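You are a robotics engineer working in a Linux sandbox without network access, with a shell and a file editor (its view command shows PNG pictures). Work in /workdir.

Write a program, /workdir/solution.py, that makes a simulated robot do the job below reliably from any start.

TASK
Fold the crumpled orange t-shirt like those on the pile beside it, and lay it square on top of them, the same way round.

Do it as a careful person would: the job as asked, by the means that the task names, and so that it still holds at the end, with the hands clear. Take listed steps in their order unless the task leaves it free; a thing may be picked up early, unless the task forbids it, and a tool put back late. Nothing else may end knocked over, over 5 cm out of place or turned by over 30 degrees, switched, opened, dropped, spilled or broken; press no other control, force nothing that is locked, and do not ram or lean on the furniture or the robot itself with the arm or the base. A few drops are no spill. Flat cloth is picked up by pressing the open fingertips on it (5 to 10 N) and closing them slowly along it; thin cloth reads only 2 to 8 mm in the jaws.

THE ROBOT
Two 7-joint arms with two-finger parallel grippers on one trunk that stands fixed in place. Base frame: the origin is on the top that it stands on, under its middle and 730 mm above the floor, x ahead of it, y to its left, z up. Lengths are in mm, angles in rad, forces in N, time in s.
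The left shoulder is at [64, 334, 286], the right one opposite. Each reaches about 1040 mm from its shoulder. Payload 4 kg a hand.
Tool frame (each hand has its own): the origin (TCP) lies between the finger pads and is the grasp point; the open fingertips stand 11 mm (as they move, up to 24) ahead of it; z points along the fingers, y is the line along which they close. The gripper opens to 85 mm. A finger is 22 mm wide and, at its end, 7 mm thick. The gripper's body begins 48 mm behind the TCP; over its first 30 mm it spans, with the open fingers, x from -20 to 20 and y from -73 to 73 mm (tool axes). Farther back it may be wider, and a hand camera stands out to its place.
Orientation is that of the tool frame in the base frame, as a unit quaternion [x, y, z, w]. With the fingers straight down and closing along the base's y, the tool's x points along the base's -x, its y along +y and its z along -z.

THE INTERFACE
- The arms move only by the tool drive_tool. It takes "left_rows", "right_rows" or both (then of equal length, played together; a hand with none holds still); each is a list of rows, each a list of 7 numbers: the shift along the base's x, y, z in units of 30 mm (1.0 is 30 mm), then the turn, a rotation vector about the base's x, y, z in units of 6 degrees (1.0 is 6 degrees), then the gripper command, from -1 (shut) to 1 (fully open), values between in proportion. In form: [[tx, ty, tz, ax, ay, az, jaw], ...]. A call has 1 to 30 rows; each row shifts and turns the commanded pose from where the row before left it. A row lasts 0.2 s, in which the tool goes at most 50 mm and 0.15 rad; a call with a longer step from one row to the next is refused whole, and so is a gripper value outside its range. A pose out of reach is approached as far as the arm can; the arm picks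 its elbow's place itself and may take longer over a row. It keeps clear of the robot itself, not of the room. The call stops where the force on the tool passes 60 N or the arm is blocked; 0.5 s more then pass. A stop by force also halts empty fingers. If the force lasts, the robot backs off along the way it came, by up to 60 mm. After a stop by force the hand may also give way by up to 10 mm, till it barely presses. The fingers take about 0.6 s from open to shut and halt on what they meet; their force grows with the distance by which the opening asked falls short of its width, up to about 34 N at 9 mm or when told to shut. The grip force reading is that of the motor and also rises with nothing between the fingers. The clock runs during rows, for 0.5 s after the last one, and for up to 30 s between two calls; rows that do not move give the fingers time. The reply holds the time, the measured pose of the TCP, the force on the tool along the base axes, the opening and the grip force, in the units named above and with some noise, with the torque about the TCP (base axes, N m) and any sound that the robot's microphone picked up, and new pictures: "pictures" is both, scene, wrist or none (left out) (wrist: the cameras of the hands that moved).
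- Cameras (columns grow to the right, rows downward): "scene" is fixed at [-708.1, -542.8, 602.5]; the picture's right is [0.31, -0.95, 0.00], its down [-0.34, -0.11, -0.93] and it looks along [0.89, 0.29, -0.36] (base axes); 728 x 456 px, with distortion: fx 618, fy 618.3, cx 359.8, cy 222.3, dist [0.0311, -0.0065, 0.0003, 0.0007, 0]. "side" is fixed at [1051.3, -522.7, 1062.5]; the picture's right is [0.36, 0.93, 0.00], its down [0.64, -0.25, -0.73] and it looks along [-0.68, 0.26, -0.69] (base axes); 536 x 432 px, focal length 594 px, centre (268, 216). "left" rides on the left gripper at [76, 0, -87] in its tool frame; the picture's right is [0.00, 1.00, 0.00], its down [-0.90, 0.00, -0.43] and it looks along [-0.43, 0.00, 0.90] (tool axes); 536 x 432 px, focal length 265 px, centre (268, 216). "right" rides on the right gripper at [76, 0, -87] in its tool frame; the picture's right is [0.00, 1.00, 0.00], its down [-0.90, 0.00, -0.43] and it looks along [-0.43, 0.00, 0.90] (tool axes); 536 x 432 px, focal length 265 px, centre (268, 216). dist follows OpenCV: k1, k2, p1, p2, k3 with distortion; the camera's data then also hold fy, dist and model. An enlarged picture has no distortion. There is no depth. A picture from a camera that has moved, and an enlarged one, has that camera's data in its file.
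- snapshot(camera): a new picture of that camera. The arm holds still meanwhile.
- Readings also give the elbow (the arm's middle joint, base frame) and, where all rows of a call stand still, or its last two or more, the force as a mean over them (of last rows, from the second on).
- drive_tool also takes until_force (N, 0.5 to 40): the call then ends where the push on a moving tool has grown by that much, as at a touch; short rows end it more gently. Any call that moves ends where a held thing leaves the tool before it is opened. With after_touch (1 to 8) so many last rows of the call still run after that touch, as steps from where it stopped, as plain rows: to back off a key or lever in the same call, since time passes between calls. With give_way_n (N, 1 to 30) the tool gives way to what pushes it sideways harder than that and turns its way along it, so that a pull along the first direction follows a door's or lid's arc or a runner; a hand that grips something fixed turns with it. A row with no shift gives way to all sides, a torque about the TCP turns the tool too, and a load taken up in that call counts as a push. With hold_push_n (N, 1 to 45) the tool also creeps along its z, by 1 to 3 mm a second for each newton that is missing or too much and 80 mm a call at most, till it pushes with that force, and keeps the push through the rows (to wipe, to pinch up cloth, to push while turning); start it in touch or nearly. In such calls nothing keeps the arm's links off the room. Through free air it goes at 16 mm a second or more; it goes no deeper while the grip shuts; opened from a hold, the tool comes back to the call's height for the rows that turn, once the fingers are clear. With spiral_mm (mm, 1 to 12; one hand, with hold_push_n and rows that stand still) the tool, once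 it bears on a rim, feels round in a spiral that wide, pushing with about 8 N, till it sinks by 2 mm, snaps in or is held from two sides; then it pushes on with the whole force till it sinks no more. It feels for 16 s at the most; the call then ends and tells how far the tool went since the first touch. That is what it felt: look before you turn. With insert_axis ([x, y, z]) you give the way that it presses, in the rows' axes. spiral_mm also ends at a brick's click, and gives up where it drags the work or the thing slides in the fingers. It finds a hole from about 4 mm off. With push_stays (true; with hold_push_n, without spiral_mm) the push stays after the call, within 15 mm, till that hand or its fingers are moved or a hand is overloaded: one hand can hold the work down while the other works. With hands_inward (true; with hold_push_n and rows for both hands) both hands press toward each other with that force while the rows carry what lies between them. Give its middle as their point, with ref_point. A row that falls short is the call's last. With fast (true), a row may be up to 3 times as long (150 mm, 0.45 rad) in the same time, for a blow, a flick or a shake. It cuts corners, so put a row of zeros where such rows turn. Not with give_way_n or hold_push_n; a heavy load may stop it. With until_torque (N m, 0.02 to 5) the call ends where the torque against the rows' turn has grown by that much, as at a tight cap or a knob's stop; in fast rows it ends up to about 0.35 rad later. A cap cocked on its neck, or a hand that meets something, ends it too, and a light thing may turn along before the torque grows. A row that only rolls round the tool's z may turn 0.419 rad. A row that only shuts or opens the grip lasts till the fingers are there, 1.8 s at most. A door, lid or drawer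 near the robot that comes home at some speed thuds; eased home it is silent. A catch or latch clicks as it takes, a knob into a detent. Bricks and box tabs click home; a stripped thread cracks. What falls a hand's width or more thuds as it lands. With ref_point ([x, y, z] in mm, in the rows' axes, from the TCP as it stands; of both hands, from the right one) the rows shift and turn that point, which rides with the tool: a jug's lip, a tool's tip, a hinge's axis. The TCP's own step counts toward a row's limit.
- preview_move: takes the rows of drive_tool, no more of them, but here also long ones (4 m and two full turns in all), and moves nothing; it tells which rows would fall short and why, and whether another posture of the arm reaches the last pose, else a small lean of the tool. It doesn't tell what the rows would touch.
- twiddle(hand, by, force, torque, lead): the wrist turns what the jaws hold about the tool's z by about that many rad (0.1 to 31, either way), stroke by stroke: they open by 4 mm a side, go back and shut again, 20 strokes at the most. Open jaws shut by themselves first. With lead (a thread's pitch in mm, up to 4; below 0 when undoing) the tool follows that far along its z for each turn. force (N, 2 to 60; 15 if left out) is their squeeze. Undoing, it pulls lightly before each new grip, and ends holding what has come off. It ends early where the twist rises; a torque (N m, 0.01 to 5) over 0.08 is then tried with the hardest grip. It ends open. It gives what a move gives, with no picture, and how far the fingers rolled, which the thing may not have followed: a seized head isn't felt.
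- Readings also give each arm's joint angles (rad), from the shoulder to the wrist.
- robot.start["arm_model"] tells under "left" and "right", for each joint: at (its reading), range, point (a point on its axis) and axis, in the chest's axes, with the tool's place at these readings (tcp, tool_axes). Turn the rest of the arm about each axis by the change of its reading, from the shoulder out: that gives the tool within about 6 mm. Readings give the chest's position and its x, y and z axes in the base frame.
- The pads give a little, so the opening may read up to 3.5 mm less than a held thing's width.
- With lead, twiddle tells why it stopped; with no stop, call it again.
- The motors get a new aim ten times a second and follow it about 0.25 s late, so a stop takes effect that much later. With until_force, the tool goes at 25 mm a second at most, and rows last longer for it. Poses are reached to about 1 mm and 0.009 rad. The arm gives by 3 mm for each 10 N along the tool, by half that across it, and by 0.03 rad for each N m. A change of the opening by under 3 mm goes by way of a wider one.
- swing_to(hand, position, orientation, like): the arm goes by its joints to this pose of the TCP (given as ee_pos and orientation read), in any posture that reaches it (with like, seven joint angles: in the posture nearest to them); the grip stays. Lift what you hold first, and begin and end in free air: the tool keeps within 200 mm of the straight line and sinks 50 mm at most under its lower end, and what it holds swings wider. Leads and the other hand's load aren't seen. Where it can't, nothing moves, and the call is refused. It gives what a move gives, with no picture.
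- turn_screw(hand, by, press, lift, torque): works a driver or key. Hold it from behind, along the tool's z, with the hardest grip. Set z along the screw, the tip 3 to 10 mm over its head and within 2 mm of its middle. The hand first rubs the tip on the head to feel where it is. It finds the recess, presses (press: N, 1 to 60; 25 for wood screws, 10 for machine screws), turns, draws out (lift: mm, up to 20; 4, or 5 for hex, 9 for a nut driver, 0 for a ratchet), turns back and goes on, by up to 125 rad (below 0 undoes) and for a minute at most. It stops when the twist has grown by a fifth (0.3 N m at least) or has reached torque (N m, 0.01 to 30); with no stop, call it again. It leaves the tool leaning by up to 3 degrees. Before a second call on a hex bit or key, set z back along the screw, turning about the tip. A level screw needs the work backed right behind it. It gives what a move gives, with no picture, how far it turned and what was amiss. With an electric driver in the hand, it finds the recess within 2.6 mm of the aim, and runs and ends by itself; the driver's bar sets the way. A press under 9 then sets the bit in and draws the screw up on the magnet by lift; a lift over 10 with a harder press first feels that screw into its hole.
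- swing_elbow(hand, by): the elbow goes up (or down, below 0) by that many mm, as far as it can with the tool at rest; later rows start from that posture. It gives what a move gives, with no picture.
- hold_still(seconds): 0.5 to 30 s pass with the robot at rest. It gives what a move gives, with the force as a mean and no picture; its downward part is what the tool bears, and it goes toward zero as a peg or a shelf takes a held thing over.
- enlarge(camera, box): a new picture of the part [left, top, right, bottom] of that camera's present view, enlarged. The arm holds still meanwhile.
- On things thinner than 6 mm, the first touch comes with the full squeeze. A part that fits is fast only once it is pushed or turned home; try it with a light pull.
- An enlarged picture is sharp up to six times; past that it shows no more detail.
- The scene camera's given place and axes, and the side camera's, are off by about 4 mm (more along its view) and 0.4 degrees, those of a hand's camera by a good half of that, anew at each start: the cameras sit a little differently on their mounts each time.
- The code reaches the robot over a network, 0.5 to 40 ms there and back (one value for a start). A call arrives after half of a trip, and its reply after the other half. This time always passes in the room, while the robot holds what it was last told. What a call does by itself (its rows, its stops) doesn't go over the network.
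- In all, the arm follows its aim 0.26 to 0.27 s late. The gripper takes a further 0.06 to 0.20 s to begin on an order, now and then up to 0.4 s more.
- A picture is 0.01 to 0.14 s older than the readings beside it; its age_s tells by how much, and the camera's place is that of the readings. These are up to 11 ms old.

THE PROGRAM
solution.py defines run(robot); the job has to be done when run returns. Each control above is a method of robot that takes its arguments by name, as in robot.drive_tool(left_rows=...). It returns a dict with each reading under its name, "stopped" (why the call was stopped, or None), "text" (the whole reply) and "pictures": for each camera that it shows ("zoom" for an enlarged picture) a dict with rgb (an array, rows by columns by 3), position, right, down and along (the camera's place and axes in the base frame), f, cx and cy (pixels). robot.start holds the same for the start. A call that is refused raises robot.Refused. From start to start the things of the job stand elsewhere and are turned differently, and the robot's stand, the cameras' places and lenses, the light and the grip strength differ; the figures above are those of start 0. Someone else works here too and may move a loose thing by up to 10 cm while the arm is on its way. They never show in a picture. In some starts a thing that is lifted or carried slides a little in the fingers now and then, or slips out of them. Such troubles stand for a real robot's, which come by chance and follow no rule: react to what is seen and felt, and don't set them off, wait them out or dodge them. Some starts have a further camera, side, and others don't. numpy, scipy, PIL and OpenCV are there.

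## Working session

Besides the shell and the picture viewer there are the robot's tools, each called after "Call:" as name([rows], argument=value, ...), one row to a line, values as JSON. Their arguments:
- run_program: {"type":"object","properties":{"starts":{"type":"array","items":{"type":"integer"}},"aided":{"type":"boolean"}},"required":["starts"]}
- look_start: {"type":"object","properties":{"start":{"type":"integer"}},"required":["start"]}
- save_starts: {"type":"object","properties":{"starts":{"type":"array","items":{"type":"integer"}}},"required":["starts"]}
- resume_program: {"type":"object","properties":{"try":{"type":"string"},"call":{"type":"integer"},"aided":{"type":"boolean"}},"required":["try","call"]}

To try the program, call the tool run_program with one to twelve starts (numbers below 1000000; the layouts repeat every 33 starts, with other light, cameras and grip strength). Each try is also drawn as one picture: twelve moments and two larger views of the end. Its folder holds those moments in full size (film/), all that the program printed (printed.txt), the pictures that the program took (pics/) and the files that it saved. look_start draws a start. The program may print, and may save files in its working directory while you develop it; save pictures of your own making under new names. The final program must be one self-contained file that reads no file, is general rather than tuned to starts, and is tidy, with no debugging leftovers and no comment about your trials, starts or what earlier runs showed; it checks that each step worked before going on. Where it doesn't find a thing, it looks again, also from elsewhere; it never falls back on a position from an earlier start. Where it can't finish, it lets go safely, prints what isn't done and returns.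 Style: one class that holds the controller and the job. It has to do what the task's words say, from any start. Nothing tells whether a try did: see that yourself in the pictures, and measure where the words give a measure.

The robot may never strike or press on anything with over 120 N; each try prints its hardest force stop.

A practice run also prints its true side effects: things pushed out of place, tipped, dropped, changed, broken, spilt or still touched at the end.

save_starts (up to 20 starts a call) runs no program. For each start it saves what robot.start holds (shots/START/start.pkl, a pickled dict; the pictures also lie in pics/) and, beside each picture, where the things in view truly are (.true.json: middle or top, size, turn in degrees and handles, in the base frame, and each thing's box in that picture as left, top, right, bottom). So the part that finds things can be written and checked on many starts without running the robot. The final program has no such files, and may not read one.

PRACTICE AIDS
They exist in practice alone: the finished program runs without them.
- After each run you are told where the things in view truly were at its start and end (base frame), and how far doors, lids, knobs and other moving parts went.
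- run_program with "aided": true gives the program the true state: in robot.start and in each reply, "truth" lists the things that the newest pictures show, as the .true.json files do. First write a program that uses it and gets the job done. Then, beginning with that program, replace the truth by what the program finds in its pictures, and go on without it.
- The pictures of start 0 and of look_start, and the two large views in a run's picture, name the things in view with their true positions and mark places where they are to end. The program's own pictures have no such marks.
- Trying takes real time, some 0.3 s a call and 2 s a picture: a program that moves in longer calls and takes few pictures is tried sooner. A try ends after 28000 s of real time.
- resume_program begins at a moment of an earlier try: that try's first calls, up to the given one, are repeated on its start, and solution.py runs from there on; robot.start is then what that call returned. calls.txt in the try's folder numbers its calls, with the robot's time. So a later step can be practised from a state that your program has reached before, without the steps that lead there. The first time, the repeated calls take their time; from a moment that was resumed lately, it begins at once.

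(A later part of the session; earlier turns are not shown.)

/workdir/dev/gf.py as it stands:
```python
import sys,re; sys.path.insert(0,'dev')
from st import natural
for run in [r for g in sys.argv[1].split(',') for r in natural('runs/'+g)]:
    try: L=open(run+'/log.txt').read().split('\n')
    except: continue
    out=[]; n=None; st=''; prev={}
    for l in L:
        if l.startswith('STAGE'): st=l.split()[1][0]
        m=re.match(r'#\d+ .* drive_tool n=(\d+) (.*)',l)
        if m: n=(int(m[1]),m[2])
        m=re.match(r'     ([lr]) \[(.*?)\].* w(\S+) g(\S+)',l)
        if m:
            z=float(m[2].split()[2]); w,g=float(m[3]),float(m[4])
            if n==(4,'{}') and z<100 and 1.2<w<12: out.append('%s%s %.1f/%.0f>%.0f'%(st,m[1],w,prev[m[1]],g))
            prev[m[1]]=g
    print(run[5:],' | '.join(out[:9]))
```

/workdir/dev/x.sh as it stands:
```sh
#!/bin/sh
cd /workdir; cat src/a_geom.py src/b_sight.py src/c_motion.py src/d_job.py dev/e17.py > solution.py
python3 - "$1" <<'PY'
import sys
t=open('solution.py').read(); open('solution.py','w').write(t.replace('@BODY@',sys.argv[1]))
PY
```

```bash
cd /workdir && cat src/d_job.py | tail -n +261; tail -25 solution.py; sed -n 15,30p runs/027_start201/calls.txt | cut -c1-200
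```

```text
                cost, frame = self.site(cloth, overhang, stages, halving)
                sites.append((later + cost, frame))
            cost, diagonal = min(sites, key=lambda site: site[0])
            ends = placed(DIAGONAL_HOLDS, diagonal)
            stages = [{hem: (-25, 50, 0, 0, level), top: (*TRAIL_END, 0, level)}, {hem: (25, 50, 0, 0, level)}, {top: (*TRAIL_START, 0, level)}]
            more, frame = self.site(trail, 0.15 * trail[:, 1] - 40, stages, np.array([*ends[0], bearing(ends[1] - ends[0])]))
            self.openings[top] = cost + more, frame, diagonal

    def over_pile(self, ways):
        return {hand: way + np.maximum(self.lowest(way[:, :2]) - way[:, 2], 0)[:, None] * UP for hand, way in ways.items()}

    def smoothed(self, ways):
        """The ways of a carry, with the hands' lean and the course of the transit eased."""
        steps = np.arange(len(ways["left"]))
        leans = np.eye(12).reshape(12, 2, 1, 6)[[4, 5, 10, 11]] * NUDGE * np.ones((len(steps), 1))
        shifts = np.eye(2, 6)[:, None, None] * np.sin(np.pi * np.minimum(steps / TRANSIT, 1))[:, None] * np.ones((2, 1, 1))
        return eased(self.over_pile(ways), np.concatenate([leans, shifts]), lambda tried: lack(self.slack(tried), 30), np.arange(0.5, 6))

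    def leant(self, ways):
        """The ways of a carry, with each hand in turn leaning as far as it takes to reach round the robot's own parts."""
        found, leans = {}, np.pad(grid((0, 0), 1.4, 0.2), ((0, 0), (0, 0), (4, 0)))
        for hand in 2 * list(ways):
            poses = {**{other: way[:, None, None] for other, way in found.items()}, hand: ways[hand][:, None, None] + leans}
            course = cheapest(lack(self.slack(poses), 30) + 300 * length(leans) ** 2 + 1e5 * np.maximum(length(poses[hand][..., 4:]) - 1.3, 0))
            found[hand] = ways[hand].copy()
            found[hand][1:, 4:] += 0.2 * ndimage.gaussian_filter1d(course, 1.5, axis=0)[1:]
        return found

    def carry_cost(self, ways):
        slack = self.slack(ways)
        strains = [500 * (way[:, 4:] ** 2).mean() + 20 * ((way[:, 3] - azimuth(hand, way)) ** 2).mean() for hand, way in ways.items()]
        return lack(slack, 30).mean() + sum(strains)

    # ---- the job ----

    def trail_yaw(self, top):
        """The yaw with which a hand lays the trail; it is undone by TRAIL_TWIST on the way to the diagonal."""
        _, trail, diagonal = self.openings[top]
        hem, tip = placed(DIAGONAL_HOLDS, diagonal)
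        return grip_yaw(top, trail[:2], trail[2] + TRAIL_TWIST, tip, wrap(bearing(tip - hem) - trail[2]) - TRAIL_TWIST)

    def pick_up(self, cells, cloth, printed, sleeves):
        """Take the shirt by a sleeve or a corner that is known, else by the tip that sticks out most, away from the print.

        sleeves: the side and the frame of those that lie flat, the best first.
        One that lies the other way up than the diagonal needs it is taken with half a turn of the hand.
        """
        points, level, twist = cells[cloth & (self.off_pile(cells) > 30)], 0.0, -TRAIL_TWIST
        for side, frame in sleeves[:1]:
            self.corner, twist = placed(SLEEVE[3:4] * (side, 1), frame)[0], twist + np.pi * (side > 0)
        if len(points) < 200:
            hold, outward, level = self.pile[:2], self.pile[2], self.pile_top + 12
        else:
            middle = blend(self.shirt, np.vstack([self.shirt, cells[printed]]).mean(0), 0.3)
            away = length(points - middle) + 3 * np.minimum(self.inside(points) - 10, 0)
            if self.corner is not None:
                away -= 3 * np.maximum(length(points - self.corner) - 40, 0)
            hold, outward = tip_hold(cells[cloth], points[np.argmax(away)], 16.0)

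        def grip(hand, place=hold):
            yaw = outward + twist + self.trail_yaw(hand) - self.openings[hand][1][2]
            return pinch_pose(hand, place, azimuth(hand, hold) + np.clip(wrap(yaw - azimuth(hand, hold)), -2.75, 2.75), level)

        top = min(HANDS, key=lambda hand: self.openings[hand][0] + 10 * lack(self.slack({hand: grip(hand)}), 25) + 6000 * length(grip(hand)[4:]) ** 2)
        places = np.vstack([hold, cells[ndimage.binary_erosion(cloth, iterations=3) & (length(cells - hold) < 50)]])
        place = places[np.argmin(length(places - hold) + 4 * np.maximum(5 - clearance({top: grip(top, places)}), 0))]
        self.corner = None
        self.pinch({top: grip(top, place)}, 40.0, {OTHER[top]: self.aside(OTHER[top])})

    def put_down(self, hand):
        """Let the shirt hang free from one hand and lay it down in a line, so that its lowest corner can be taken next."""
        stages = [{hand: (*place, 0, (0, 0))} for place in (REST_END, (0, 60, 0), REST_START)]
        here, (_, site) = self.pose[hand][:3], self.site(covering(TRAIL), -50, stages, self.openings[hand][1])
        start, end = placed([REST_START[:2], REST_END[:2]], site)
        self.travel({OTHER[hand]: self.aside(OTHER[hand])})
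        self.follow(hand, [[*blend(here[:2], start, 0.3), max(here[2], 450)], [*start, REST_START[2]]], azimuth(hand, start), 65.0, 2)
        self.shirt, self.corner, self.state = (start + end) / 2, start, "trailed"
        self.send()
        self.follow(hand, [[*end, REST_END[2]]], azimuth(hand, end))
        self.release([hand], 40.0)
        self.send()

    def spread(self, top):
        """Let the shirt hang from one hand, trail it, take its lowest corner too and lay it down stretched between both."""
        hem, (_, trail, diagonal), yaw = OTHER[top], self.openings[top], self.trail_yaw(top)
        here, (start, end) = self.pose[top][:3], placed([TRAIL_START[:2], TRAIL_END[:2]], trail)
        centre = self.shirt if here[2] < 150 else here[:2]
        self.follow(top, [[*blend(here[:2], centre, 0.6), max(220, here[2])], [*blend(centre, start, 0.4), max(480, here[2])],
                          [*start, TRAIL_START[2]]], yaw, 80.0, 2)
        self.shirt, self.state = start, "loose"
        self.send()
        self.check_hold(top)
        self.step()
        self.follow(top, [[*end, TRAIL_END[2]]], yaw)
        self.look({hem: vantage(hem, placed([(0, 60)], trail)[0], 280.0, 70.0)})
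        self.check_hold(top)

        cells, cloth, _, _ = self.shirt_map(placed([(0, 100)], trail)[0], 260)
        points = cells[cloth]
        along = local(points, trail)[:, 1]
        if (along < 170).sum() < 100:
            self.put_down(top)
            return
        hold, outward = tip_hold(points[along < along.min() + 150], points[np.argmin(along)], 32.0)
        keys = bar_keys(diagonal, DIAGONAL_HOLDS, DIAGONAL_STEPS, 34 + 0.85 * max(along.min() - 45, 0))
        angle, ends = keys[0][3], placed(DIAGONAL_HOLDS, diagonal)
        turn = wrap(angle - outward - np.pi)
        hem_yaw = grip_yaw(hem, hold, outward, ends[0], turn)
        self.pinch({hem: pinch_pose(hem, hold, hem_yaw)}, 38.0)
        turns = {hem: hem_yaw + turn - angle, top: yaw - TRAIL_TWIST - angle + wrap(angle - trail[2])}
        self.shirt, self.corner = placed([(0, 30)], diagonal)[0], ends[0]
        self.drape(self.smoothed(bar_ways({hem: self.pose[hem], top: self.pose[top]}, keys[:1], keys[1:], turns)), 48.0, "loose")

    def refold(self, options, steps, level, turn, opening, outcome):
        """Pinch two holds with the hands turned so far from their line, lift the shirt and lay it down by the steps.

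        options: the hands, the places where they pinch, which holds of the shirt those are, the frame to lay it in, its cost.
        """
        tries = []
        for (hands, places, holds, frame, cost), flips in itertools.product(options, itertools.product((0, np.pi), repeat=2)):
            keys, angle = bar_keys(frame, holds, steps, 5.0), bearing(places[1] - places[0])
            grips = pinch_poses({hand: (place, facing(hand, place, angle + flip + turn, np.pi))
                                 for hand, place, flip in zip(hands, places, flips)}, level)
            rise = [*blend(places.mean(0), self.shirt, 0.6), keys[0][2] - 20, angle, keys[0][4], 0]
            ways = bar_ways({hand: grip + TEST_LIFT * UP for hand, grip in grips.items()}, [rise, keys[0]], keys[1:])
            crossed = max(grips["right"][1] - grips["left"][1], 0)
            tries.append((0.2 * (cost + lack(self.slack(grips), 25) + 2 * crossed), self.over_pile(ways), grips, frame))
        for prepare in (dict, self.leant):
            ranked = [(cost + 0.05 * self.carry_cost(ways := prepare(plain)), ways, grips, frame) for cost, plain, grips, frame in tries]
            best = [(cost, self.smoothed(ways), grips, frame) for cost, ways, grips, frame in sorted(ranked, key=lambda tried: tried[0])[:3]]
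            _, ways, grips, frame = min(best, key=lambda tried: tried[0] + self.carry_cost(tried[1]))
            if clearance(ways).min() > -10:
                break
        self.pinch(grips, opening)
        self.shirt, self.corner = frame[:2], None
        self.drape(ways, 30.0, outcome)

    def halve(self, frame):
        """Lift the shirt by its shoulders and lay it to and fro, so that its lower half ends under its chest."""
        places = placed(SHOULDER_HOLDS, frame)
        options = [(hands, places, SHOULDER_HOLDS, site, cost) for hands, (cost, site) in self.halvings.items()]
        self.refold(options, HALVING_STEPS, 0.0, np.pi / 2, 38.0, "halved")

    def lay_on_pile(self, frame, level):
        """Lift the halved shirt by one side's fold and lay it to and fro on the pile, so that both sides end underneath.

        Where it lies on the pile already, it is taken farther in, to keep the fingers off the pile's edge.
        Where it rides up on the pile, it looks narrower than it is.
        """
        inset, self.lays = 20.0 * bool(level), self.lays + 1
        shrink = 0 if level else np.interp(self.off_pile(frame[:2]), (135, 180), (18, 0))
        fold, collar = np.mean([extent(self.halved, across) for across in (-60, 60)], 0)
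        goal = np.array([*placed([(0, 4 - (fold + collar) / 2)], self.pile)[0], self.pile[2]])
        options = []
        for hands, side in itertools.product(ORDERS, SIDES):
            holds = SIDE_HOLDS + [(-inset, extent(self.halved, side * 90)[0] + PACKET[1] + inset / 2), (-inset, 0)]
            options.append((hands, placed(side_holds(side, holds - (shrink, 0)), frame), side_holds(side, holds), goal, 0))
        steps = SIDE_STEPS + (0, self.pile_top, 0) + np.outer([1, 0.7, 0.3, 0, 0], (inset, -inset, 0))
        self.refold(options, steps, level, 0.0, 44.0, "laid")

    def lies_square(self, frame, points):
        """Whether the packet is square on the pile; each new try is judged a little more leniently."""
        errors = self.off_pile(points).max() / 34, abs(local(frame[:2], self.pile)[0]) / 30, abs(wrap(frame[2] - self.pile[2])) / 0.17
        return max(errors) < 0.8 + 0.2 * self.lays

    def advance(self):
        """See how the shirt lies and take the step that comes next. Tell whether the job is done."""
        for hand in filter(self.holds, HANDS):
            self.spread(hand)
            return False
        if not self.openings:
            self.survey()
        else:
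            self.look_at(self.shirt, **({"z": 330.0, "ahead": 60.0} if self.off_pile(self.shirt) < 0 else {}))
        level = self.pile_top + 12 if self.off_pile(self.shirt) < 0 else 0.0
        cells, cloth, field, printed = self.shirt_map(self.shirt, 380, level + 6)
        points = cells[cloth]
        only_pile = self.state != "laid" and (self.off_pile(points) > 30).sum() < 200
        if only_pile or (self.inside(points) > 0).sum() < 1500:
            self.openings = {}
            raise RuntimeError("the shirt is not where it was")
        self.shirt = points[np.argmin(length(points - points.mean(0)))]
        printed &= ndimage.binary_dilation(cloth, iterations=8)
        frame, match = find_print(cells, printed)
        if self.state == "laid" and match > 0.25 and self.off_pile(points).max() < 70:
            if self.lies_square(frame, points):
                return True
            self.lay_on_pile(frame, level)
        elif self.state == "halved" and match > 0.25 and is_halved(cells, field, frame):
            self.halved = local(points, frame)
            self.lay_on_pile(frame, level)
        else:
            frame, score = fit_outline(cells, field, SHOULDERS, TURNS)
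            face = 1 if (length(cells[printed] - frame[:2]) < 130).sum() > 40 else -1
            lies_open = self.state != "trailed" and not level and score > LIES_OPEN
            if lies_open and face > 0:
                self.halve(frame)
            else:
                sleeves = flat_sleeve(cells, field, -face) + [(1, frame)] * int(lies_open) + flat_sleeve(cells, field, face)
                self.pick_up(cells, cloth, printed, sleeves)
        return False

    def recover(self, keep):
        """After a step has failed, leave the shirt in one hand at most, or put it down, and take the free hands aside."""
        self.call("hold_still", seconds=0.5)
        self.take_bearings()
        aloft = [hand for hand in HANDS if self.holds(hand) and self.pose[hand][2] > self.pile_top + 90]
        keepers = sorted(aloft, key=lambda hand: self.openings[hand][0])[:1]
        for hand in sorted(HANDS, key=lambda hand: (hand in keepers, -self.pose[hand][2])):
            if hand in keepers and keep:
                break
            try:
                if hand in keepers:
                    self.put_down(hand)
                self.release([hand], 40.0)
                self.travel({hand: self.aside(hand)})
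                self.send()
            except (RuntimeError, self.robot.Refused):
                self.take_bearings()
                self.call("drive_tool", **{hand + "_rows": [[0, 0, 0, 0, 0, 0, 0]]})
                self.take_bearings()
                self.swing(hand, self.aside(hand))
        self.straighten()

    def run(self):
        for _ in range(MOST_STEPS):
            try:
                if self.advance():
                    return
                self.failures = 0
            except (RuntimeError, ValueError, self.robot.Refused) as trouble:
                print("Going on from a new look:", trouble)
                self.failures += 1
                if self.failures == MOST_FAILURES:
                    break
                self.recover(keep=self.failures == 1)
        self.recover(keep=False)
        print("Not done: the shirt does not lie folded and square on the pile.")
                if self.failures == MOST_FAILURES:
                    break
                self.recover(keep=self.failures == 1)
        self.recover(keep=False)
        print("Not done: the shirt does not lie folded and square on the pile.")


def run(robot):
    f = ShirtFolder(robot)
    grips = {h: f.pose[h] - 70 * UP for h in HANDS}
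    def show(tag): print(tag, f.reply['t'], [(f.reply[h + '_width'], f.reply[h + '_grasp_force'], f.reply[h + '_wrist_force'][2]) for h in HANDS])
    def close(widths, tag):
        f.jaw.update(dict.fromkeys(HANDS, 38.0))
        for height in (55, 35, 12, 0): f.step({h: g + height * UP for h, g in grips.items()})
        for k, w in enumerate(widths):
            f.jaw.update(dict.fromkeys(HANDS, w))
            f.step({h: g - k / len(widths) * UP + 0.005 * (-1) ** k * TWIST for h, g in grips.items()})
        f.send(); show(tag)
    def lift():
        for share in (0.06, 0.2, 0.5, 1): f.step({h: g + share * TEST_LIFT * UP for h, g in grips.items()})
        f.send(); show('  lifted')
    def order(*ws):
        for w in ws: f.jaw.update(dict.fromkeys(HANDS, w)); f.step()
        f.send(); show('  order %s' % (ws,))
    close(np.linspace(38,0,9),"as now"); order(0,0); order(0.5,0.5,0,0); order(3.5,3.5,0,0); lift()
15 51.4 s drive_tool
16 53.8 s drive_tool
17 57.0 s drive_tool
18 59.1 s drive_tool
19 63.4 s drive_tool
20 67.7 s drive_tool
21 70.4 s drive_tool
22 73.2 s drive_tool
23 76.6 s drive_tool
24 77.9 s drive_tool
25 80.4 s drive_tool
26 80.4 s snapshot
27 80.4 s snapshot
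28 81.5 s hold_still
29 85.5 s drive_tool
30 88.0 s drive_tool
```

Call:
resume_program(try="027_start201", call=22)

```text
start 201: the program ran to its end; ended at 98 s after 5 calls; force stops 0; side effects: crew tee is still touched; picture: runs/028_start201/film.png
truly, at the start (base frame, mm): orange junior crew t-shirt middle [554.0, -446.0, 26.0], its own corners (two of the hem, then the upper outer ends) [[585.0, -395.0, 6.0], [592.0, -448.0, 2.0], [527.0, -425.0, 1.0], [642.0, -562.0, 7.0]], the middle of its top edge [545.0, -501.0, 2.0], 20% lying open
truly, at the end (base frame, mm): orange junior crew t-shirt middle [446.0, -64.0, 21.0], its own corners (two of the hem, then the upper outer ends) [[449.0, 24.0, 2.0], [699.0, 52.0, 2.0], [358.0, 155.0, 4.0], [359.0, -334.0, 13.0]], the middle of its top edge [280.0, -91.0, 50.0], 59% lying open
as now 76.9 [(6.7, 4.5, 13.5), (2.9, 24.0, 18.5)]
  order (0, 0) 77.8 [(6.7, 4.7, 13.7), (2.9, 25.0, 18.5)]
  order (0.5, 0.5, 0, 0) 88.8 [(6.7, 4.8, 13.3), (2.9, 24.5, 18.9)]
  order (3.5, 3.5, 0, 0) 96.3 [(3.5, 19.3, -0.2), (3.9, 4.9, 1.0)]
  lifted 97.7 [(3.5, 19.7, 0.5), (3.9, 4.0, 0.5)]
```

```bash
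cd /workdir && sh dev/x.sh 'close([38,33.5,29,24.5,20,16,12,0,0],"big last"); order(0,0); lift(); order(0,0,0,0)'
```

```text
(no output)
```

Call:
resume_program(try="027_start201", call=22)

```text
start 201: the program ran to its end; ended at 80 s after 4 calls; force stops 0; side effects: crew tee is still touched; picture: runs/029_start201/film.png
truly, at the start (base frame, mm): orange junior crew t-shirt middle [554.0, -446.0, 26.0], its own corners (two of the hem, then the upper outer ends) [[585.0, -395.0, 6.0], [592.0, -448.0, 2.0], [527.0, -425.0, 1.0], [642.0, -562.0, 7.0]], the middle of its top edge [545.0, -501.0, 2.0], 20% lying open
truly, at the end (base frame, mm): orange junior crew t-shirt middle [446.0, -64.0, 21.0], its own corners (two of the hem, then the upper outer ends) [[449.0, 24.0, 2.0], [698.0, 52.0, 2.0], [357.0, 155.0, 3.0], [355.0, -333.0, 13.0]], the middle of its top edge [280.0, -91.0, 50.0], 59% lying open
big last 76.5 [(3.5, 24.4, 13.3), (4.1, 6.6, 19.6)]
  order (0, 0) 77.4 [(3.5, 24.6, 13.6), (4.1, 7.6, 18.9)]
  lifted 78.8 [(3.5, 25.2, -0.3), (3.9, 5.9, 0.1)]
  order (0, 0, 0, 0) 80.1 [(3.5, 24.9, -0.4), (3.9, 6.1, -0.6)]
```

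```bash
cd /workdir; python3 dev/gf.py '027_*' | head -40
```

```text
027_start190 pr 3.3/43>42 | pr 7.1/17>16 | sl 3.3/6>43 | pr 2.8/9>43 | pr 2.7/6>43 | pr 5.5/11>4 | sl 6.4/12>10 | hl 2.6/6>43 | hr 4.3/8>7
027_start191 pr 4.8/5>5 | pr 4.8/6>4 | sl 6.1/14>12 | hl 3.8/7>4 | hr 4.8/18>44 | pr 3.6/6>6 | pr 6.4/13>10 | sl 5.5/7>4 | pr 3.3/10>10
027_start192 pr 3.0/4>34 | sl 4.0/5>34 | pr 3.2/35>35 | sl 7.0/11>9 | pr 3.2/4>35 | pr 4.9/6>5 | sl 5.9/9>8 | pr 2.5/35>34 | sl 1.7/35>35
027_start193 pr 3.8/4>29 | sl 2.0/29>29 | sl 2.5/4>29 | hl 3.1/5>29 | hr 3.3/4>29
027_start194 pr 4.3/9>8 | sl 2.4/18>18 | hl 3.7/12>12 | hr 4.2/8>8 | sl 3.6/41>41 | hl 3.7/13>13 | hr 2.8/26>26
027_start195 pr 4.2/12>12 | sl 2.0/40>39 | hl 3.9/13>12 | hr 4.0/10>10 | sr 3.7/13>11 | pr 3.4/4>40 | sl 5.1/8>5 | hl 4.5/11>11 | hr 4.0/12>12
027_start196 pr 5.3/6>5 | sl 3.0/5>4 | hl 3.5/25>25 | hr 4.8/5>4 | pr 3.4/5>24 | sl 6.4/11>10 | pr 7.8/11>10 | pr 3.8/7>24 | pr 2.5/6>24
027_start197 pr 4.0/6>6 | sl 2.1/36>36 | hl 4.0/10>10 | hr 4.0/12>12 | ll 5.5/8>5 | lr 4.9/12>36 | pr 4.4/7>4 | sl 6.5/16>15 | pr 1.9/5>36
027_start199 pl 3.2/43>44 | sr 2.0/5>44 | hl 4.2/10>10 | hr 4.6/6>5 | ll 4.2/10>44 | lr 6.2/15>13 | pr 5.2/12>7 | sl 4.4/7>6 | pl 6.7/16>14
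027_start201 pr 4.5/7>6 | sl 2.2/4>4 | hl 6.0/5>3 | hr 3.1/25>25 | sl 2.1/6>25 | pr 2.3/24>25 | sl 5.3/13>24 | pr 2.9/11>11 | pr 5.9/14>12
027_start304 pr 4.3/5>4 | sl 2.0/3>26 | hl 5.0/6>4 | hr 4.5/7>6 | ll 7.5/10>8 | lr 6.3/6>5
027_start337 pr 3.1/25>24 | sl 2.9/11>11 | hl 4.7/7>6 | hr 3.9/8>7 | ll 3.1/35>35 | lr 7.1/14>12
```

```bash
cd /workdir && grep -h -i "out of reach\|fell short" runs/02[3-7]_*/log.txt | cut -c1-420 | head -20; cat src/dev_log.py; cat dev/e14.py
```

```text
     ! left hand out of reach, approached as far as the arm can: row 1
     ! right hand out of reach, approached as far as the arm can: row 1
     ! left hand out of reach, approached as far as the arm can: row 1
     ! right hand out of reach, approached as far as the arm can: row 1
     ! right hand out of reach, approached as far as the arm can: row 6 (row 6: the arm would meet the robot's body; short by 17.0 mm and 0.035 rad)
     ! right hand out of reach, approached as far as the arm can: row 1
     ! left hand out of reach, approached as far as the arm can: row 1
     ! left hand out of reach, approached as far as the arm can: row 1
     ! left hand out of reach, approached as far as the arm can: row 1
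     ! left hand out of reach, approached as far as the arm can: row 1
     ! right hand out of reach, approached as far as the arm can: row 1
     ! left hand out of reach, approached as far as the arm can: row 1
     ! left hand out of reach, approached as far as the arm can: row 1
     ! right hand out of reach, approached as far as the arm can: row 1
     ! left hand out of reach, approached as far as the arm can: row 1
     ! right hand out of reach, approached as far as the arm can: row 1
     ! left hand out of reach, approached as far as the arm can: row 1
     ! right hand out of reach, approached as far as the arm can: row 1
     ! right hand out of reach, approached as far as the arm can: row 1
     ! right hand out of reach, approached as far as the arm can: row 1


import time as _time, sys as _sys, traceback as _tb
_LOG = []


def note(*a):
    with np.printoptions(precision=2, suppress=True, linewidth=220):
        print(*a, file=_LOG[0], flush=True)


def _logged(name):
    f = globals()[name]

    def g(*a, **k):
        r = f(*a, **k); note('  >', name, r); return r
    globals()[name] = g


for _n in ('find_print', 'fit_outline', 'tip_hold', 'crossing'): _logged(_n)


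class DevMixin:
    def __init__(self, robot):
        self._t0 = _time.time(); self._n = 0; _LOG[:] = [open('log.txt', 'w')]; self.stage = 'start'; self._cpu = _time.process_time()
        super().__init__(robot)

    def call(self, name, **k):
        cpu = _time.process_time() - self._cpu
        try: r = super().call(name, **k)
        except Exception as e: note('REFUSED', name, e); raise
        self._n += 1
        if name in ('snapshot', 'enlarge'):
            note(f'#{self._n} {name} {k}')
        else:
            n = len(k.get('left_rows', k.get('right_rows', [])))
            note(f"#{self._n} [{_time.time()-self._t0:.0f} t={r.get('t')} cpu {cpu:.1f}] {name} n={n}", {a: b for a, b in k.items() if 'rows' not in a and name == 'drive_tool'})
            for h in HANDS:
                if h + '_ee_pos' in r:
                    m = self.measured(h)
                    note(f"     {h[0]} {m[:3].round()} {m[3:].round(2)} err {(m-self.pose[h])[:3].round(1)} {np.degrees((rotation(m)*rotation(self.pose[h]).inv()).magnitude()):.1f} F{r[h+'_wrist_force']} w{r[h+'_width']} g{r[h+'_grasp_force']} q{np.round(r[h+'_joint angles'],2)} E{length(arm_shape(h, m)[0][1] - r[h+'_elbow']):.0f}")
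            for l in r['text'].split('\n'):
                if not l.startswith(('t:', 'left_', 'right_', 'chest', 'left joints', 'right joints')) and l: note('     !', l[:300])
        for t in r.get('truth', []):
            if 'crew' in t['name']:
                self.truth = t; note('     TRUTH', {a: b for a, b in t.items() if a not in ('name', 'box')})
            elif t['centre'][2] > 45: self.true_pile = t
        self._cpu = _time.process_time()
        return r

    def true_points(self, frame):
        if not hasattr(self, 'truth'): return ''
        return 'abcdn ' + str(local(np.array(self.truth['own_corners'] + [self.truth['neck']], float)[:, :2], frame).round().tolist())

    def shot(self, tag, cams=False):
        note('SHOT', tag, self._n)
        if cams:
            for cam in ('scene', 'side'):
                if cam in self.robot.start['pictures']: self.call('snapshot', camera=cam)

    def shirt_map(self, centre, reach, z=6.0):
        r = super().shirt_map(centre, reach, z); who = _sys._getframe(1).f_code.co_name
        if who != 'survey':
            self.shot('trail' if who == 'spread' else 'after ' + self.stage, who == 'advance' and self.stage in ('halve', 'lay_on_pile'))
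            f, m = find_print(r[0], r[3] & ndimage.binary_dilation(r[1], iterations=8))
            if m > .2:
                p = local(r[0][r[1]], f)
                note('  extents', [np.round(extent(p, x)).tolist() for x in (-150, -90, 0, 90, 150)], 'widths', [np.round(extent(p[:, ::-1], x)).tolist() for x in (-100, -40, 20, 70)], self.true_points(f))
                if z > 40: note('  END print', local(f[:2], self.pile).round(), round(wrap(f[2] - self.pile[2]), 2), 'out', self.off_pile(r[0][r[1]]).max().round(), self.true_points(self.pile))
        return r

    def check_unmoved(self, grips):
        self.shot('hover ' + self.stage); super().check_unmoved(grips)

    def plan(self):
        t = _time.process_time(); super().plan()
        note('pile', self.pile, round(self.pile_top, 1), getattr(self, 'true_pile', None)); note('plans', round(_time.process_time() - t, 1), self.halvings, self.openings)

    def follow_pile(self):
        self.shot('hang ' + self.stage); cells = grid(self.pile[:2], 300); cloth, bare, _ = cloth_map(self.pictures, cells, self.pile_top - 8); band = np.abs(self.off_pile(cells) + 20) < 10
        if self.stage == 'lay_on_pile':
            f, m = fit_outline(cells, cloth * 1.0 - bare, OUTLINE, self.pile[2] + np.array([-0.1, 0, 0.1])); note('  pile fit', f - self.pile)
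        r = super().follow_pile(); note('  pile band', bare[band].mean().round(3), cloth[band].mean().round(2), r); return r

    def drape(self, ways, *a):
        s = self.slack(ways); note("  drape", list(ways), [w[-1, [0, 1, 3]].round(1).tolist() for w in ways.values()], 'least margin', s.min().round(), 'at', np.unravel_index(s.argmin(), s.shape), 'lean', max(length(w[:, 4:]).max() for w in ways.values()).round(2))
        super().drape(ways, *a)

    def advance(self):
        try: return super().advance()
        except (RuntimeError, self.robot.Refused) as e:
            note('TROUBLE', e); self.troubles = getattr(self, 'troubles', 0) + 1; self.shot('trouble', True); raise


def _staged(name):
    def g(self, *a, **k):
        self.stage = name; note('STAGE', name, [x for x in a if not isinstance(x, list) and np.size(x) < 4]); self.stages = getattr(self, 'stages', []) + [name]
        return getattr(ShirtFolder, name)(self, *a, **k)
    setattr(DevMixin, name, g)


for _n in ('put_down', 'pick_up', 'spread', 'halve', 'lay_on_pile'): _staged(_n)


def _smoothed(self, ways):
    r = ShirtFolder.smoothed(self, ways); s = self.slack(r)
    note('    option', list(ways), [w[0, [0, 1, 3]].round(1).tolist() for w in r.values()], '->', [w[-1, [0, 1, 3]].round(1).tolist() for w in r.values()], round(self.carry_cost(ways)), round(self.carry_cost(r)), s.min().round(), list(map(int, np.unravel_index(s.argmin(), s.shape))))
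    return r


DevMixin.smoothed = _smoothed


class Dev(DevMixin, ShirtFolder):
    def go(self):
        try: self.run()
        except KeyboardInterrupt: pass
        except Exception as e: note(_tb.format_exc()); print('ENDED', repr(e)[:150])
        print(getattr(self, 'stages', None))

    def advance(self):
        if _time.time() - self._t0 > 2400 and self.stage != 'lay_on_pile': raise KeyboardInterrupt
        return super().advance()

    def lay_on_pile(self, *a):
        if _time.time() - self._t0 > 2700: raise KeyboardInterrupt
        DevMixin.lay_on_pile(self, *a)

    def pick_up(self, *a):
        if _time.time() - self._t0 > 2400: raise KeyboardInterrupt
        DevMixin.pick_up(self, *a)


def run(robot):
    Dev(robot).go()
```

```bash
cd /workdir && cat src/a_geom.py
```

```text
"""Spread a crumpled t-shirt, fold it like those on the pile and lay it on top of them."""
import contextlib
import itertools

import cv2
import numpy as np
from scipy import ndimage, optimize
from scipy.spatial.transform import Rotation

# A hand's pose is [x, y, z, yaw, lean x, lean y]: with no lean the fingers point down, the tool's x
# (the camera's side) points along yaw, and the lean tips the fingers that many rad toward x and y.
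HANDS = ("left", "right")
ORDERS, SIDES = (HANDS, HANDS[::-1]), (1, -1)
OTHER = {"left": "right", "right": "left"}
SHOULDER = {"left": np.array([60.0, 330.0, 286.0]), "right": np.array([60.0, -330.0, 286.0])}
UPPER_ARM, FOREARM, HAND_LENGTH = 421.0, 314.0, 310.0
PINCH_HEIGHT, RELEASE_HEIGHT, TEST_LIFT, CAMERA_PITCH = 21.0, 33.0, 55.0, 0.445
UP, TWIST = np.eye(6)[2:4]
# The fixed parts of the robot as capsules (end, end, radius): mast, head, mast plate, arm columns.
TRUNK = [((0, 0, 90), (-160, 0, 800), 24), ((-120, -70, 850), (-120, 70, 850), 75), ((-80, 0, 60), (50, 0, 60), 50),
         ((60, 330, 0), (60, 330, 280), 60), ((60, -330, 0), (60, -330, 280), 60)]
ARM_RADII = np.array([50, 55, 45, 45, 50, 48, 48, 45, 36, 36, 28, 22], float)
NUDGE = np.array([1, 1, 1, 1 / 150, 1 / 250, 1 / 250])
# The way of two hands that carry the cloth has so many steps to its site, and so many in each leg there.
TRANSIT, LEG = 24, 10


def wrap(angle):
    return (angle + np.pi) % (2 * np.pi) - np.pi


def heading(angle):
    return np.stack([np.cos(angle), np.sin(angle)], -1)


def bearing(vector):
    return np.arctan2(vector[..., 1], vector[..., 0])


def length(vector):
    return np.sqrt((vector * vector).sum(-1))


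def blend(a, b, share):
    """Points between a and b, one row for each share."""
    return np.asarray(a, float) + np.multiply.outer(share, np.asarray(b, float) - a)


def placed(points, frame):
    """Points (across, along) of a frame [x, y, angle], whose 'along' points toward its angle."""
    points, frame = np.asarray(points, float), np.asarray(frame, float)[..., None, :]
    return frame[..., :2] + points[..., :1] * heading(frame[..., 2] - np.pi / 2) + points[..., 1:] * heading(frame[..., 2])


def local(points, frame):
    """The inverse of placed, for one frame."""
    return (np.asarray(points, float) - frame[:2]) @ heading(frame[2] - np.array([np.pi / 2, 0])).T


def lack(margin, wanted):
    """A cost that grows with what the margins lack."""
    return (np.maximum(wanted - margin, 0) ** 2 + 10 * np.maximum(wanted - 30 - margin, 0) ** 2).sum(-1)


def tool_axes(pose):
    yaw, lx, ly = pose[..., 3], pose[..., 4], pose[..., 5]
    lean = np.hypot(lx, ly)
    sine, versine = np.sinc(lean / np.pi), -0.5 * np.sinc(lean / (2 * np.pi)) ** 2
    share = np.cos(yaw) * lx + np.sin(yaw) * ly
    x = np.stack([np.cos(yaw) + share * versine * lx, np.sin(yaw) + share * versine * ly, share * sine], -1)
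    z = np.stack([lx * sine, ly * sine, -np.cos(lean)], -1)
    return x, np.cross(z, x), z


def rotation(pose):
    return Rotation.from_matrix(np.stack(tool_axes(pose), -1))


def azimuth(hand, point):
    """The direction of a point from the arm's column; the cut lies on the arm's outer rear side."""
    side = np.sign(SHOULDER[hand][1])
    return wrap(bearing(point[..., :2] - SHOULDER[hand][:2]) + 0.6 * side) - 0.6 * side


def elbow_angles(out, up):
    """For a wrist so far out and up from the shoulder: its distance and the two links' elevations."""
    span = np.hypot(out, up)
    d = np.clip(span, 120.0, UPPER_ARM + FOREARM - 0.1)
    rise = np.arctan2(up, out)
    upper = rise + np.arccos((UPPER_ARM ** 2 + d * d - FOREARM ** 2) / (2 * UPPER_ARM * d))
    fore = rise - np.arccos((FOREARM ** 2 + d * d - UPPER_ARM ** 2) / (2 * FOREARM * d))
    return span, upper, fore


def lean_table():
    """The least outward lean with which the hand reaches each (radius, height), on a 20 mm grid."""
    radius, height, lean = np.meshgrid(np.arange(0, 1100, 20.0), np.arange(0, 1000, 20.0),
                                       np.linspace(-0.7, 1.7, 97), indexing="ij")
    out = radius - HAND_LENGTH * np.sin(lean)
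    span, upper, fore = elbow_angles(out, height + HAND_LENGTH * np.cos(lean) - SHOULDER["left"][2])
    slack = np.minimum.reduce([690 - span, span - 280, 300 * (1.86 - np.abs(fore + np.pi / 2 - lean)), out - 90, 100 * (1.75 - upper)])
    best = np.argmax(np.minimum(slack, 0) - np.abs(lean), -1)
    return ndimage.gaussian_filter(lean[0, 0][best], 0.8, mode="nearest")


LEAN_TABLE = lean_table()


def reach_lean(hand, point):
    radius = length(point[..., :2] - SHOULDER[hand][:2])
    lean = ndimage.map_coordinates(LEAN_TABLE, [radius.ravel() / 20, point[..., 2].ravel() / 20], order=1, mode="nearest")
    return lean.reshape(radius.shape)[..., None] * heading(azimuth(hand, point))


def posed(hand, xy, z, yaw=None):
    """The pose at a place that leans no more than it has to; without a yaw the camera faces outward."""
    xy = np.asarray(xy, float)
    point = np.concatenate([xy, np.broadcast_to(z, xy.shape[:-1])[..., None]], -1)
    yaw = azimuth(hand, point) if yaw is None else np.broadcast_to(yaw, xy.shape[:-1])
    return np.concatenate([point, np.asarray(yaw)[..., None], reach_lean(hand, point)], -1)


def facing(hand, xy, yaw, limit=np.pi / 2):
    """A yaw, or its opposite where it would twist the wrist beyond the limit."""
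    outward = azimuth(hand, np.asarray(xy, float))
    twist = wrap(yaw - outward)
    return outward + twist - np.pi * np.sign(twist) * (np.abs(twist) > limit)


def grip_yaw(hand, xy, yaw, later, turn):
    """A yaw or its opposite, whichever suits the wrist both here and, after a turn, at a later place."""
    middle = (azimuth(hand, xy) + azimuth(hand, later) - turn) / 2
    return middle + wrap(2 * (yaw - middle)) / 2


def pinch_pose(hand, xy, yaw, top=0.0, partner=None):
    """The pose with both fingertips pressed on a level surface, so the hand may lean only along its yaw.

    It gives way to a partner whose wrist leans toward it, or whose camera would meet its own.
    """
    pose = posed(hand, xy, top + PINCH_HEIGHT, yaw)
    ahead = heading(pose[..., 3])
    share = (pose[..., 4:] * ahead).sum(-1)
    lean = length(pose[..., 4:]) ** 2 * share / (share ** 2 + 1e-3)
    if partner is not None:
        apart = heading(bearing(pose - partner))
        outward, toward = (apart * ahead).sum(-1), (apart * heading(partner[..., 3])).sum(-1)
        crowded = np.maximum(1.25 - length((pose - partner)[..., :2]) / 190, 0) * (toward - outward > 1.8)
        lean += np.minimum((partner[..., 4:] * apart).sum(-1) + 0.05 - crowded, 0) * outward
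    lean = np.clip(lean, -0.5, 0.5)[..., None]
    rise = PINCH_HEIGHT * (np.cos(lean) - 1) + 9 * np.abs(np.sin(lean))
    return np.concatenate([pose[..., :2] - 10 * lean * ahead, pose[..., 2:3] + rise, pose[..., 3:4], lean * ahead], -1)


def pinch_poses(aims, top=0.0):
    """The same for one hand or both, each with its place and its yaw."""
    alone = {hand: pinch_pose(hand, *aim, top) for hand, aim in aims.items()}
    return {hand: pinch_pose(hand, *aim, top, alone.get(OTHER[hand])) for hand, aim in aims.items()}


def arm_shape(hand, pose):
    """The centres of the spheres that cover the arm, elbow up, and the slack in its joints (about mm)."""
    x, y, z = tool_axes(pose)
    tcp, shoulder = pose[..., :3], SHOULDER[hand]
    wrist = tcp - HAND_LENGTH * z
    out, turn = length(wrist[..., :2] - shoulder[:2]), azimuth(hand, wrist)
    span, upper, _ = elbow_angles(out, wrist[..., 2] - shoulder[2])
    elbow = shoulder + UPPER_ARM * np.concatenate([np.cos(upper)[..., None] * heading(turn), np.sin(upper)[..., None]], -1)
    fore = wrist - elbow
    bend = np.arccos(np.clip((fore * z).sum(-1) / length(fore), -1, 1))
    slack = [728 - span, np.minimum(1.5 * (span - 248), 130 * (2.08 - upper)), 300 * (2.02 - bend), out - 45,
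             300 * (3.15 - np.abs(turn)), 150 * (2.95 - np.abs(pose[..., 3] - turn))]
    centres = [(shoulder + 2 * elbow) / 3, elbow, elbow + fore / 3, wrist - fore / 3, wrist, tcp - 225 * z, tcp - 145 * z,
               tcp - 160 * z + 55 * x, tcp - 75 * z + 30 * y, tcp - 75 * z - 30 * y, tcp - 87 * z + 76 * x, tcp - 10 * z]
    return np.stack(centres, -2), np.stack(slack, -1)


def trunk_distance(points):
    nearest = np.inf
    for a, b, radius in TRUNK:
        offset, axis = points - a, np.subtract(b, a, dtype=float)
        along = np.clip(offset @ axis / (axis @ axis), 0, 1)
        nearest = np.minimum(nearest, length(offset - along[..., None] * axis) - radius)
    return nearest


def joined(parts):
    shape = np.broadcast_shapes(*(part.shape[:-1] for part in parts))
    return np.concatenate([np.broadcast_to(part, shape + part.shape[-1:]) for part in parts], -1)


def margins(poses):
    """How far (mm) one arm or both are from each joint limit, from the trunk and from each other."""
    found, spheres = [], []
    for hand, pose in poses.items():
        centres, slack = arm_shape(hand, pose)
        found += [slack, trunk_distance(centres) - ARM_RADII]
        spheres.append(centres)
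    if len(spheres) == 2:
        found.append((length(spheres[0][..., None, :] - spheres[1][..., None, :, :]) - ARM_RADII).min(-1) - ARM_RADII)
    return joined(found)


def clearance(poses):
    return margins(poses).min(-1)


def led(hand, points, start, end, share):
    """A path through the points whose yaw and lean pass from those of start to those of end."""
    lean = reach_lean(hand, points)
    lean += blend(start[4:] - reach_lean(hand, start[:3]), end[4:] - reach_lean(hand, end[:3]), share)
    return np.column_stack([points, blend(start[3], end[3], share), lean])


def swung(hand, start, end):
    """A first guess at a way: round the arm's column, and drawn in where it has to pass the mast."""
    base, ends, share = SHOULDER[hand][:2], np.array([start, end]), np.linspace(0, 1, 31)
    first, last = azimuth(hand, ends)
    turn, radius, z = blend(first, last, share), blend(*length(ends[:, :2] - base), share), blend(start[2], end[2], share)
    mast = -2.0 * np.sign(base[1])
    if (first - mast) * (last - mast) < 0:
        middle = np.clip((mast - first) / (last - first), 0.35, 0.65)
        turn = np.interp(share, [0, middle, 1], [first, mast, last])
        pull = np.interp(share, [0, middle - 0.12, middle + 0.12, 1], [0, 1, 1, 0])
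        radius += pull * (185 - radius)
        z += pull * (np.clip(z, 330, 590) - z)
    way = led(hand, np.column_stack([base + radius[:, None] * heading(turn), z]), start, end, share)
    way[:, 3] = turn + blend(start[3] - first, end[3] - last, share)
    return way


def eased(ways, modes, harm, orders):
    """Bend the hands' ways by smooth waves of these orders, in each of the modes, so that they come to least harm."""
    lines = np.array(list(ways.values()))
    waves = np.sin(np.pi * np.outer(orders, np.linspace(0, 1, lines.shape[1]))) / np.maximum(orders, 1)[:, None]
    stiffness, nudges = np.tile(1 + 0.1 * orders ** 2, len(modes)), np.concatenate([0 * modes[:1], modes])

    def bent(bends):
        return lines + ((bends.reshape(len(modes), -1) @ waves)[:, None, :, None] * modes).sum(0)

    def cost(bends):
        harms = 10 * harm(dict(zip(ways, np.moveaxis(bent(bends) + nudges, 1, 0))))
        return harms[0].sum() + stiffness @ bends ** 2, ((harms[1:] - harms[0]) @ waves.T).ravel() + 2 * stiffness * bends

    best = optimize.minimize(cost, 0 * stiffness, jac=True, method="L-BFGS-B", options={"maxfun": 45, "ftol": 2e-3})
    return dict(zip(ways, bent(best.x)))


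def cheapest(costs):
    """The cheapest course through a stack of square grids, from the middle of the first and by one cell at a time."""
    cells, course = grid((0, 0), len(costs[0]) // 2, 1).reshape(-1, 2), [np.zeros(2)]
    for index in range(len(costs) - 1, 0, -1):
        costs[index - 1] += ndimage.minimum_filter(costs[index], 3, mode="nearest")
    for cost in costs[1:]:
        course.append(cells[np.argmin(np.where(length(cells - course[-1]) < 1.5, cost.ravel(), np.inf))])
    return np.array(course)


def cleared(starts, ways, slack, floor=0.0):
    """The ways, bent so as to gain slack and, between their ends, to keep above floor; and their least margin."""
    def harm(tried):
        total = lack(slack({**starts, **tried}), 30)
        for hand, way in ways.items():
            climb = np.linspace(0, 2500, len(way))
            lowest = np.minimum(floor, np.minimum(way[0, 2] + climb, way[-1, 2] + climb[::-1]))
            total += 2 * np.maximum(lowest - tried[hand][..., 2], 0) ** 2
        return total

    ways = eased(ways, np.eye(6 * len(ways)).reshape(-1, len(ways), 1, 6) * NUDGE, harm, np.arange(1, 8))
    return ways, clearance({**starts, **ways}).min()


def vantage(hand, target, z=385.0, ahead=130.0):
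    """A pose from which the hand's camera looks down on a place, so far ahead of the picture's middle."""
    turn, far, height = azimuth(hand, target), length(target - SHOULDER[hand][:2]), z + 110
    radius = np.clip(far - ahead - 30, 195 + 0.41 * far, 680)
    return outlook(hand, turn, radius, CAMERA_PITCH + np.arctan2(far - radius - 45, height) - np.arctan2(ahead, height), z)


def handier(point):
    """The hand that looks at a place with more ease; neither likes to reach past the mast."""
    def trouble(hand):
        way = swung(hand, outlook(hand, 0.0, 450.0, 0.3, 500.0), vantage(hand, point))
        return abs(length(point - SHOULDER[hand][:2]) - 480) + 10 * max(20 - clearance({hand: way}).min(), 0)

    return min(HANDS, key=trouble)


def outlook(hand, turn, radius, lean, z):
    """A pose so far from the arm's column, from which its camera looks out along turn."""
    return np.array([*SHOULDER[hand][:2] + radius * heading(turn), z, turn, *lean * heading(turn)])


def bar_keys(frame, holds, steps, sag):
    """Keys [x, y, z, angle, span, tilt] for a bar between two holds, from steps (to its right, up, tilt to its left)."""
    first, second = placed(holds, frame)
    angle = bearing(second - first)
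    return [[*(first + second) / 2 + aside * heading(angle - np.pi / 2), z, angle, length(second - first) - sag, tilt]
            for aside, z, tilt in steps]


def bar_ways(starts, transit, keys, turns=None):
    """The ways of two hands that carry a bar through the keys of the transit and then the others.

    Each hand keeps its turn to the bar, or takes the one given on the way to the first key.
    """
    first, second = starts.values()
    keys = np.array([[*(first + second)[:3] / 2, bearing(second - first), length((second - first)[:2]), 0], *transit, *keys])
    keys[:, 3] = np.unwrap(keys[::-1, 3])[::-1]
    marks = np.interp(np.arange(TRANSIT + 1 + LEG * (len(keys) - len(transit) - 1)),
                      [0, TRANSIT, TRANSIT + 10 * LEG], [0, len(transit), len(transit) + 10])
    bar = np.column_stack([np.interp(marks, np.arange(len(keys)), part) for part in keys.T])
    share, ways = np.minimum(marks, 1), {}
    for (hand, start), side in zip(starts.items(), (-0.5, 0.5)):
        points = bar[:, :3] + side * np.column_stack([bar[:, 4:5] * heading(bar[:, 3]), (1 - share) * (second - first)[2]])
        ways[hand] = led(hand, points, start, posed(hand, points[-1, :2], points[-1, 2]), share)
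        ways[hand][:, 4:] += bar[:, 5:] * heading(bar[:, 3] + np.pi / 2)
        turn = start[3] - bar[0, 3]
        ways[hand][:, 3] = bar[:, 3] + blend(turn, turns[hand] if turns else turn, share)
    return ways
```

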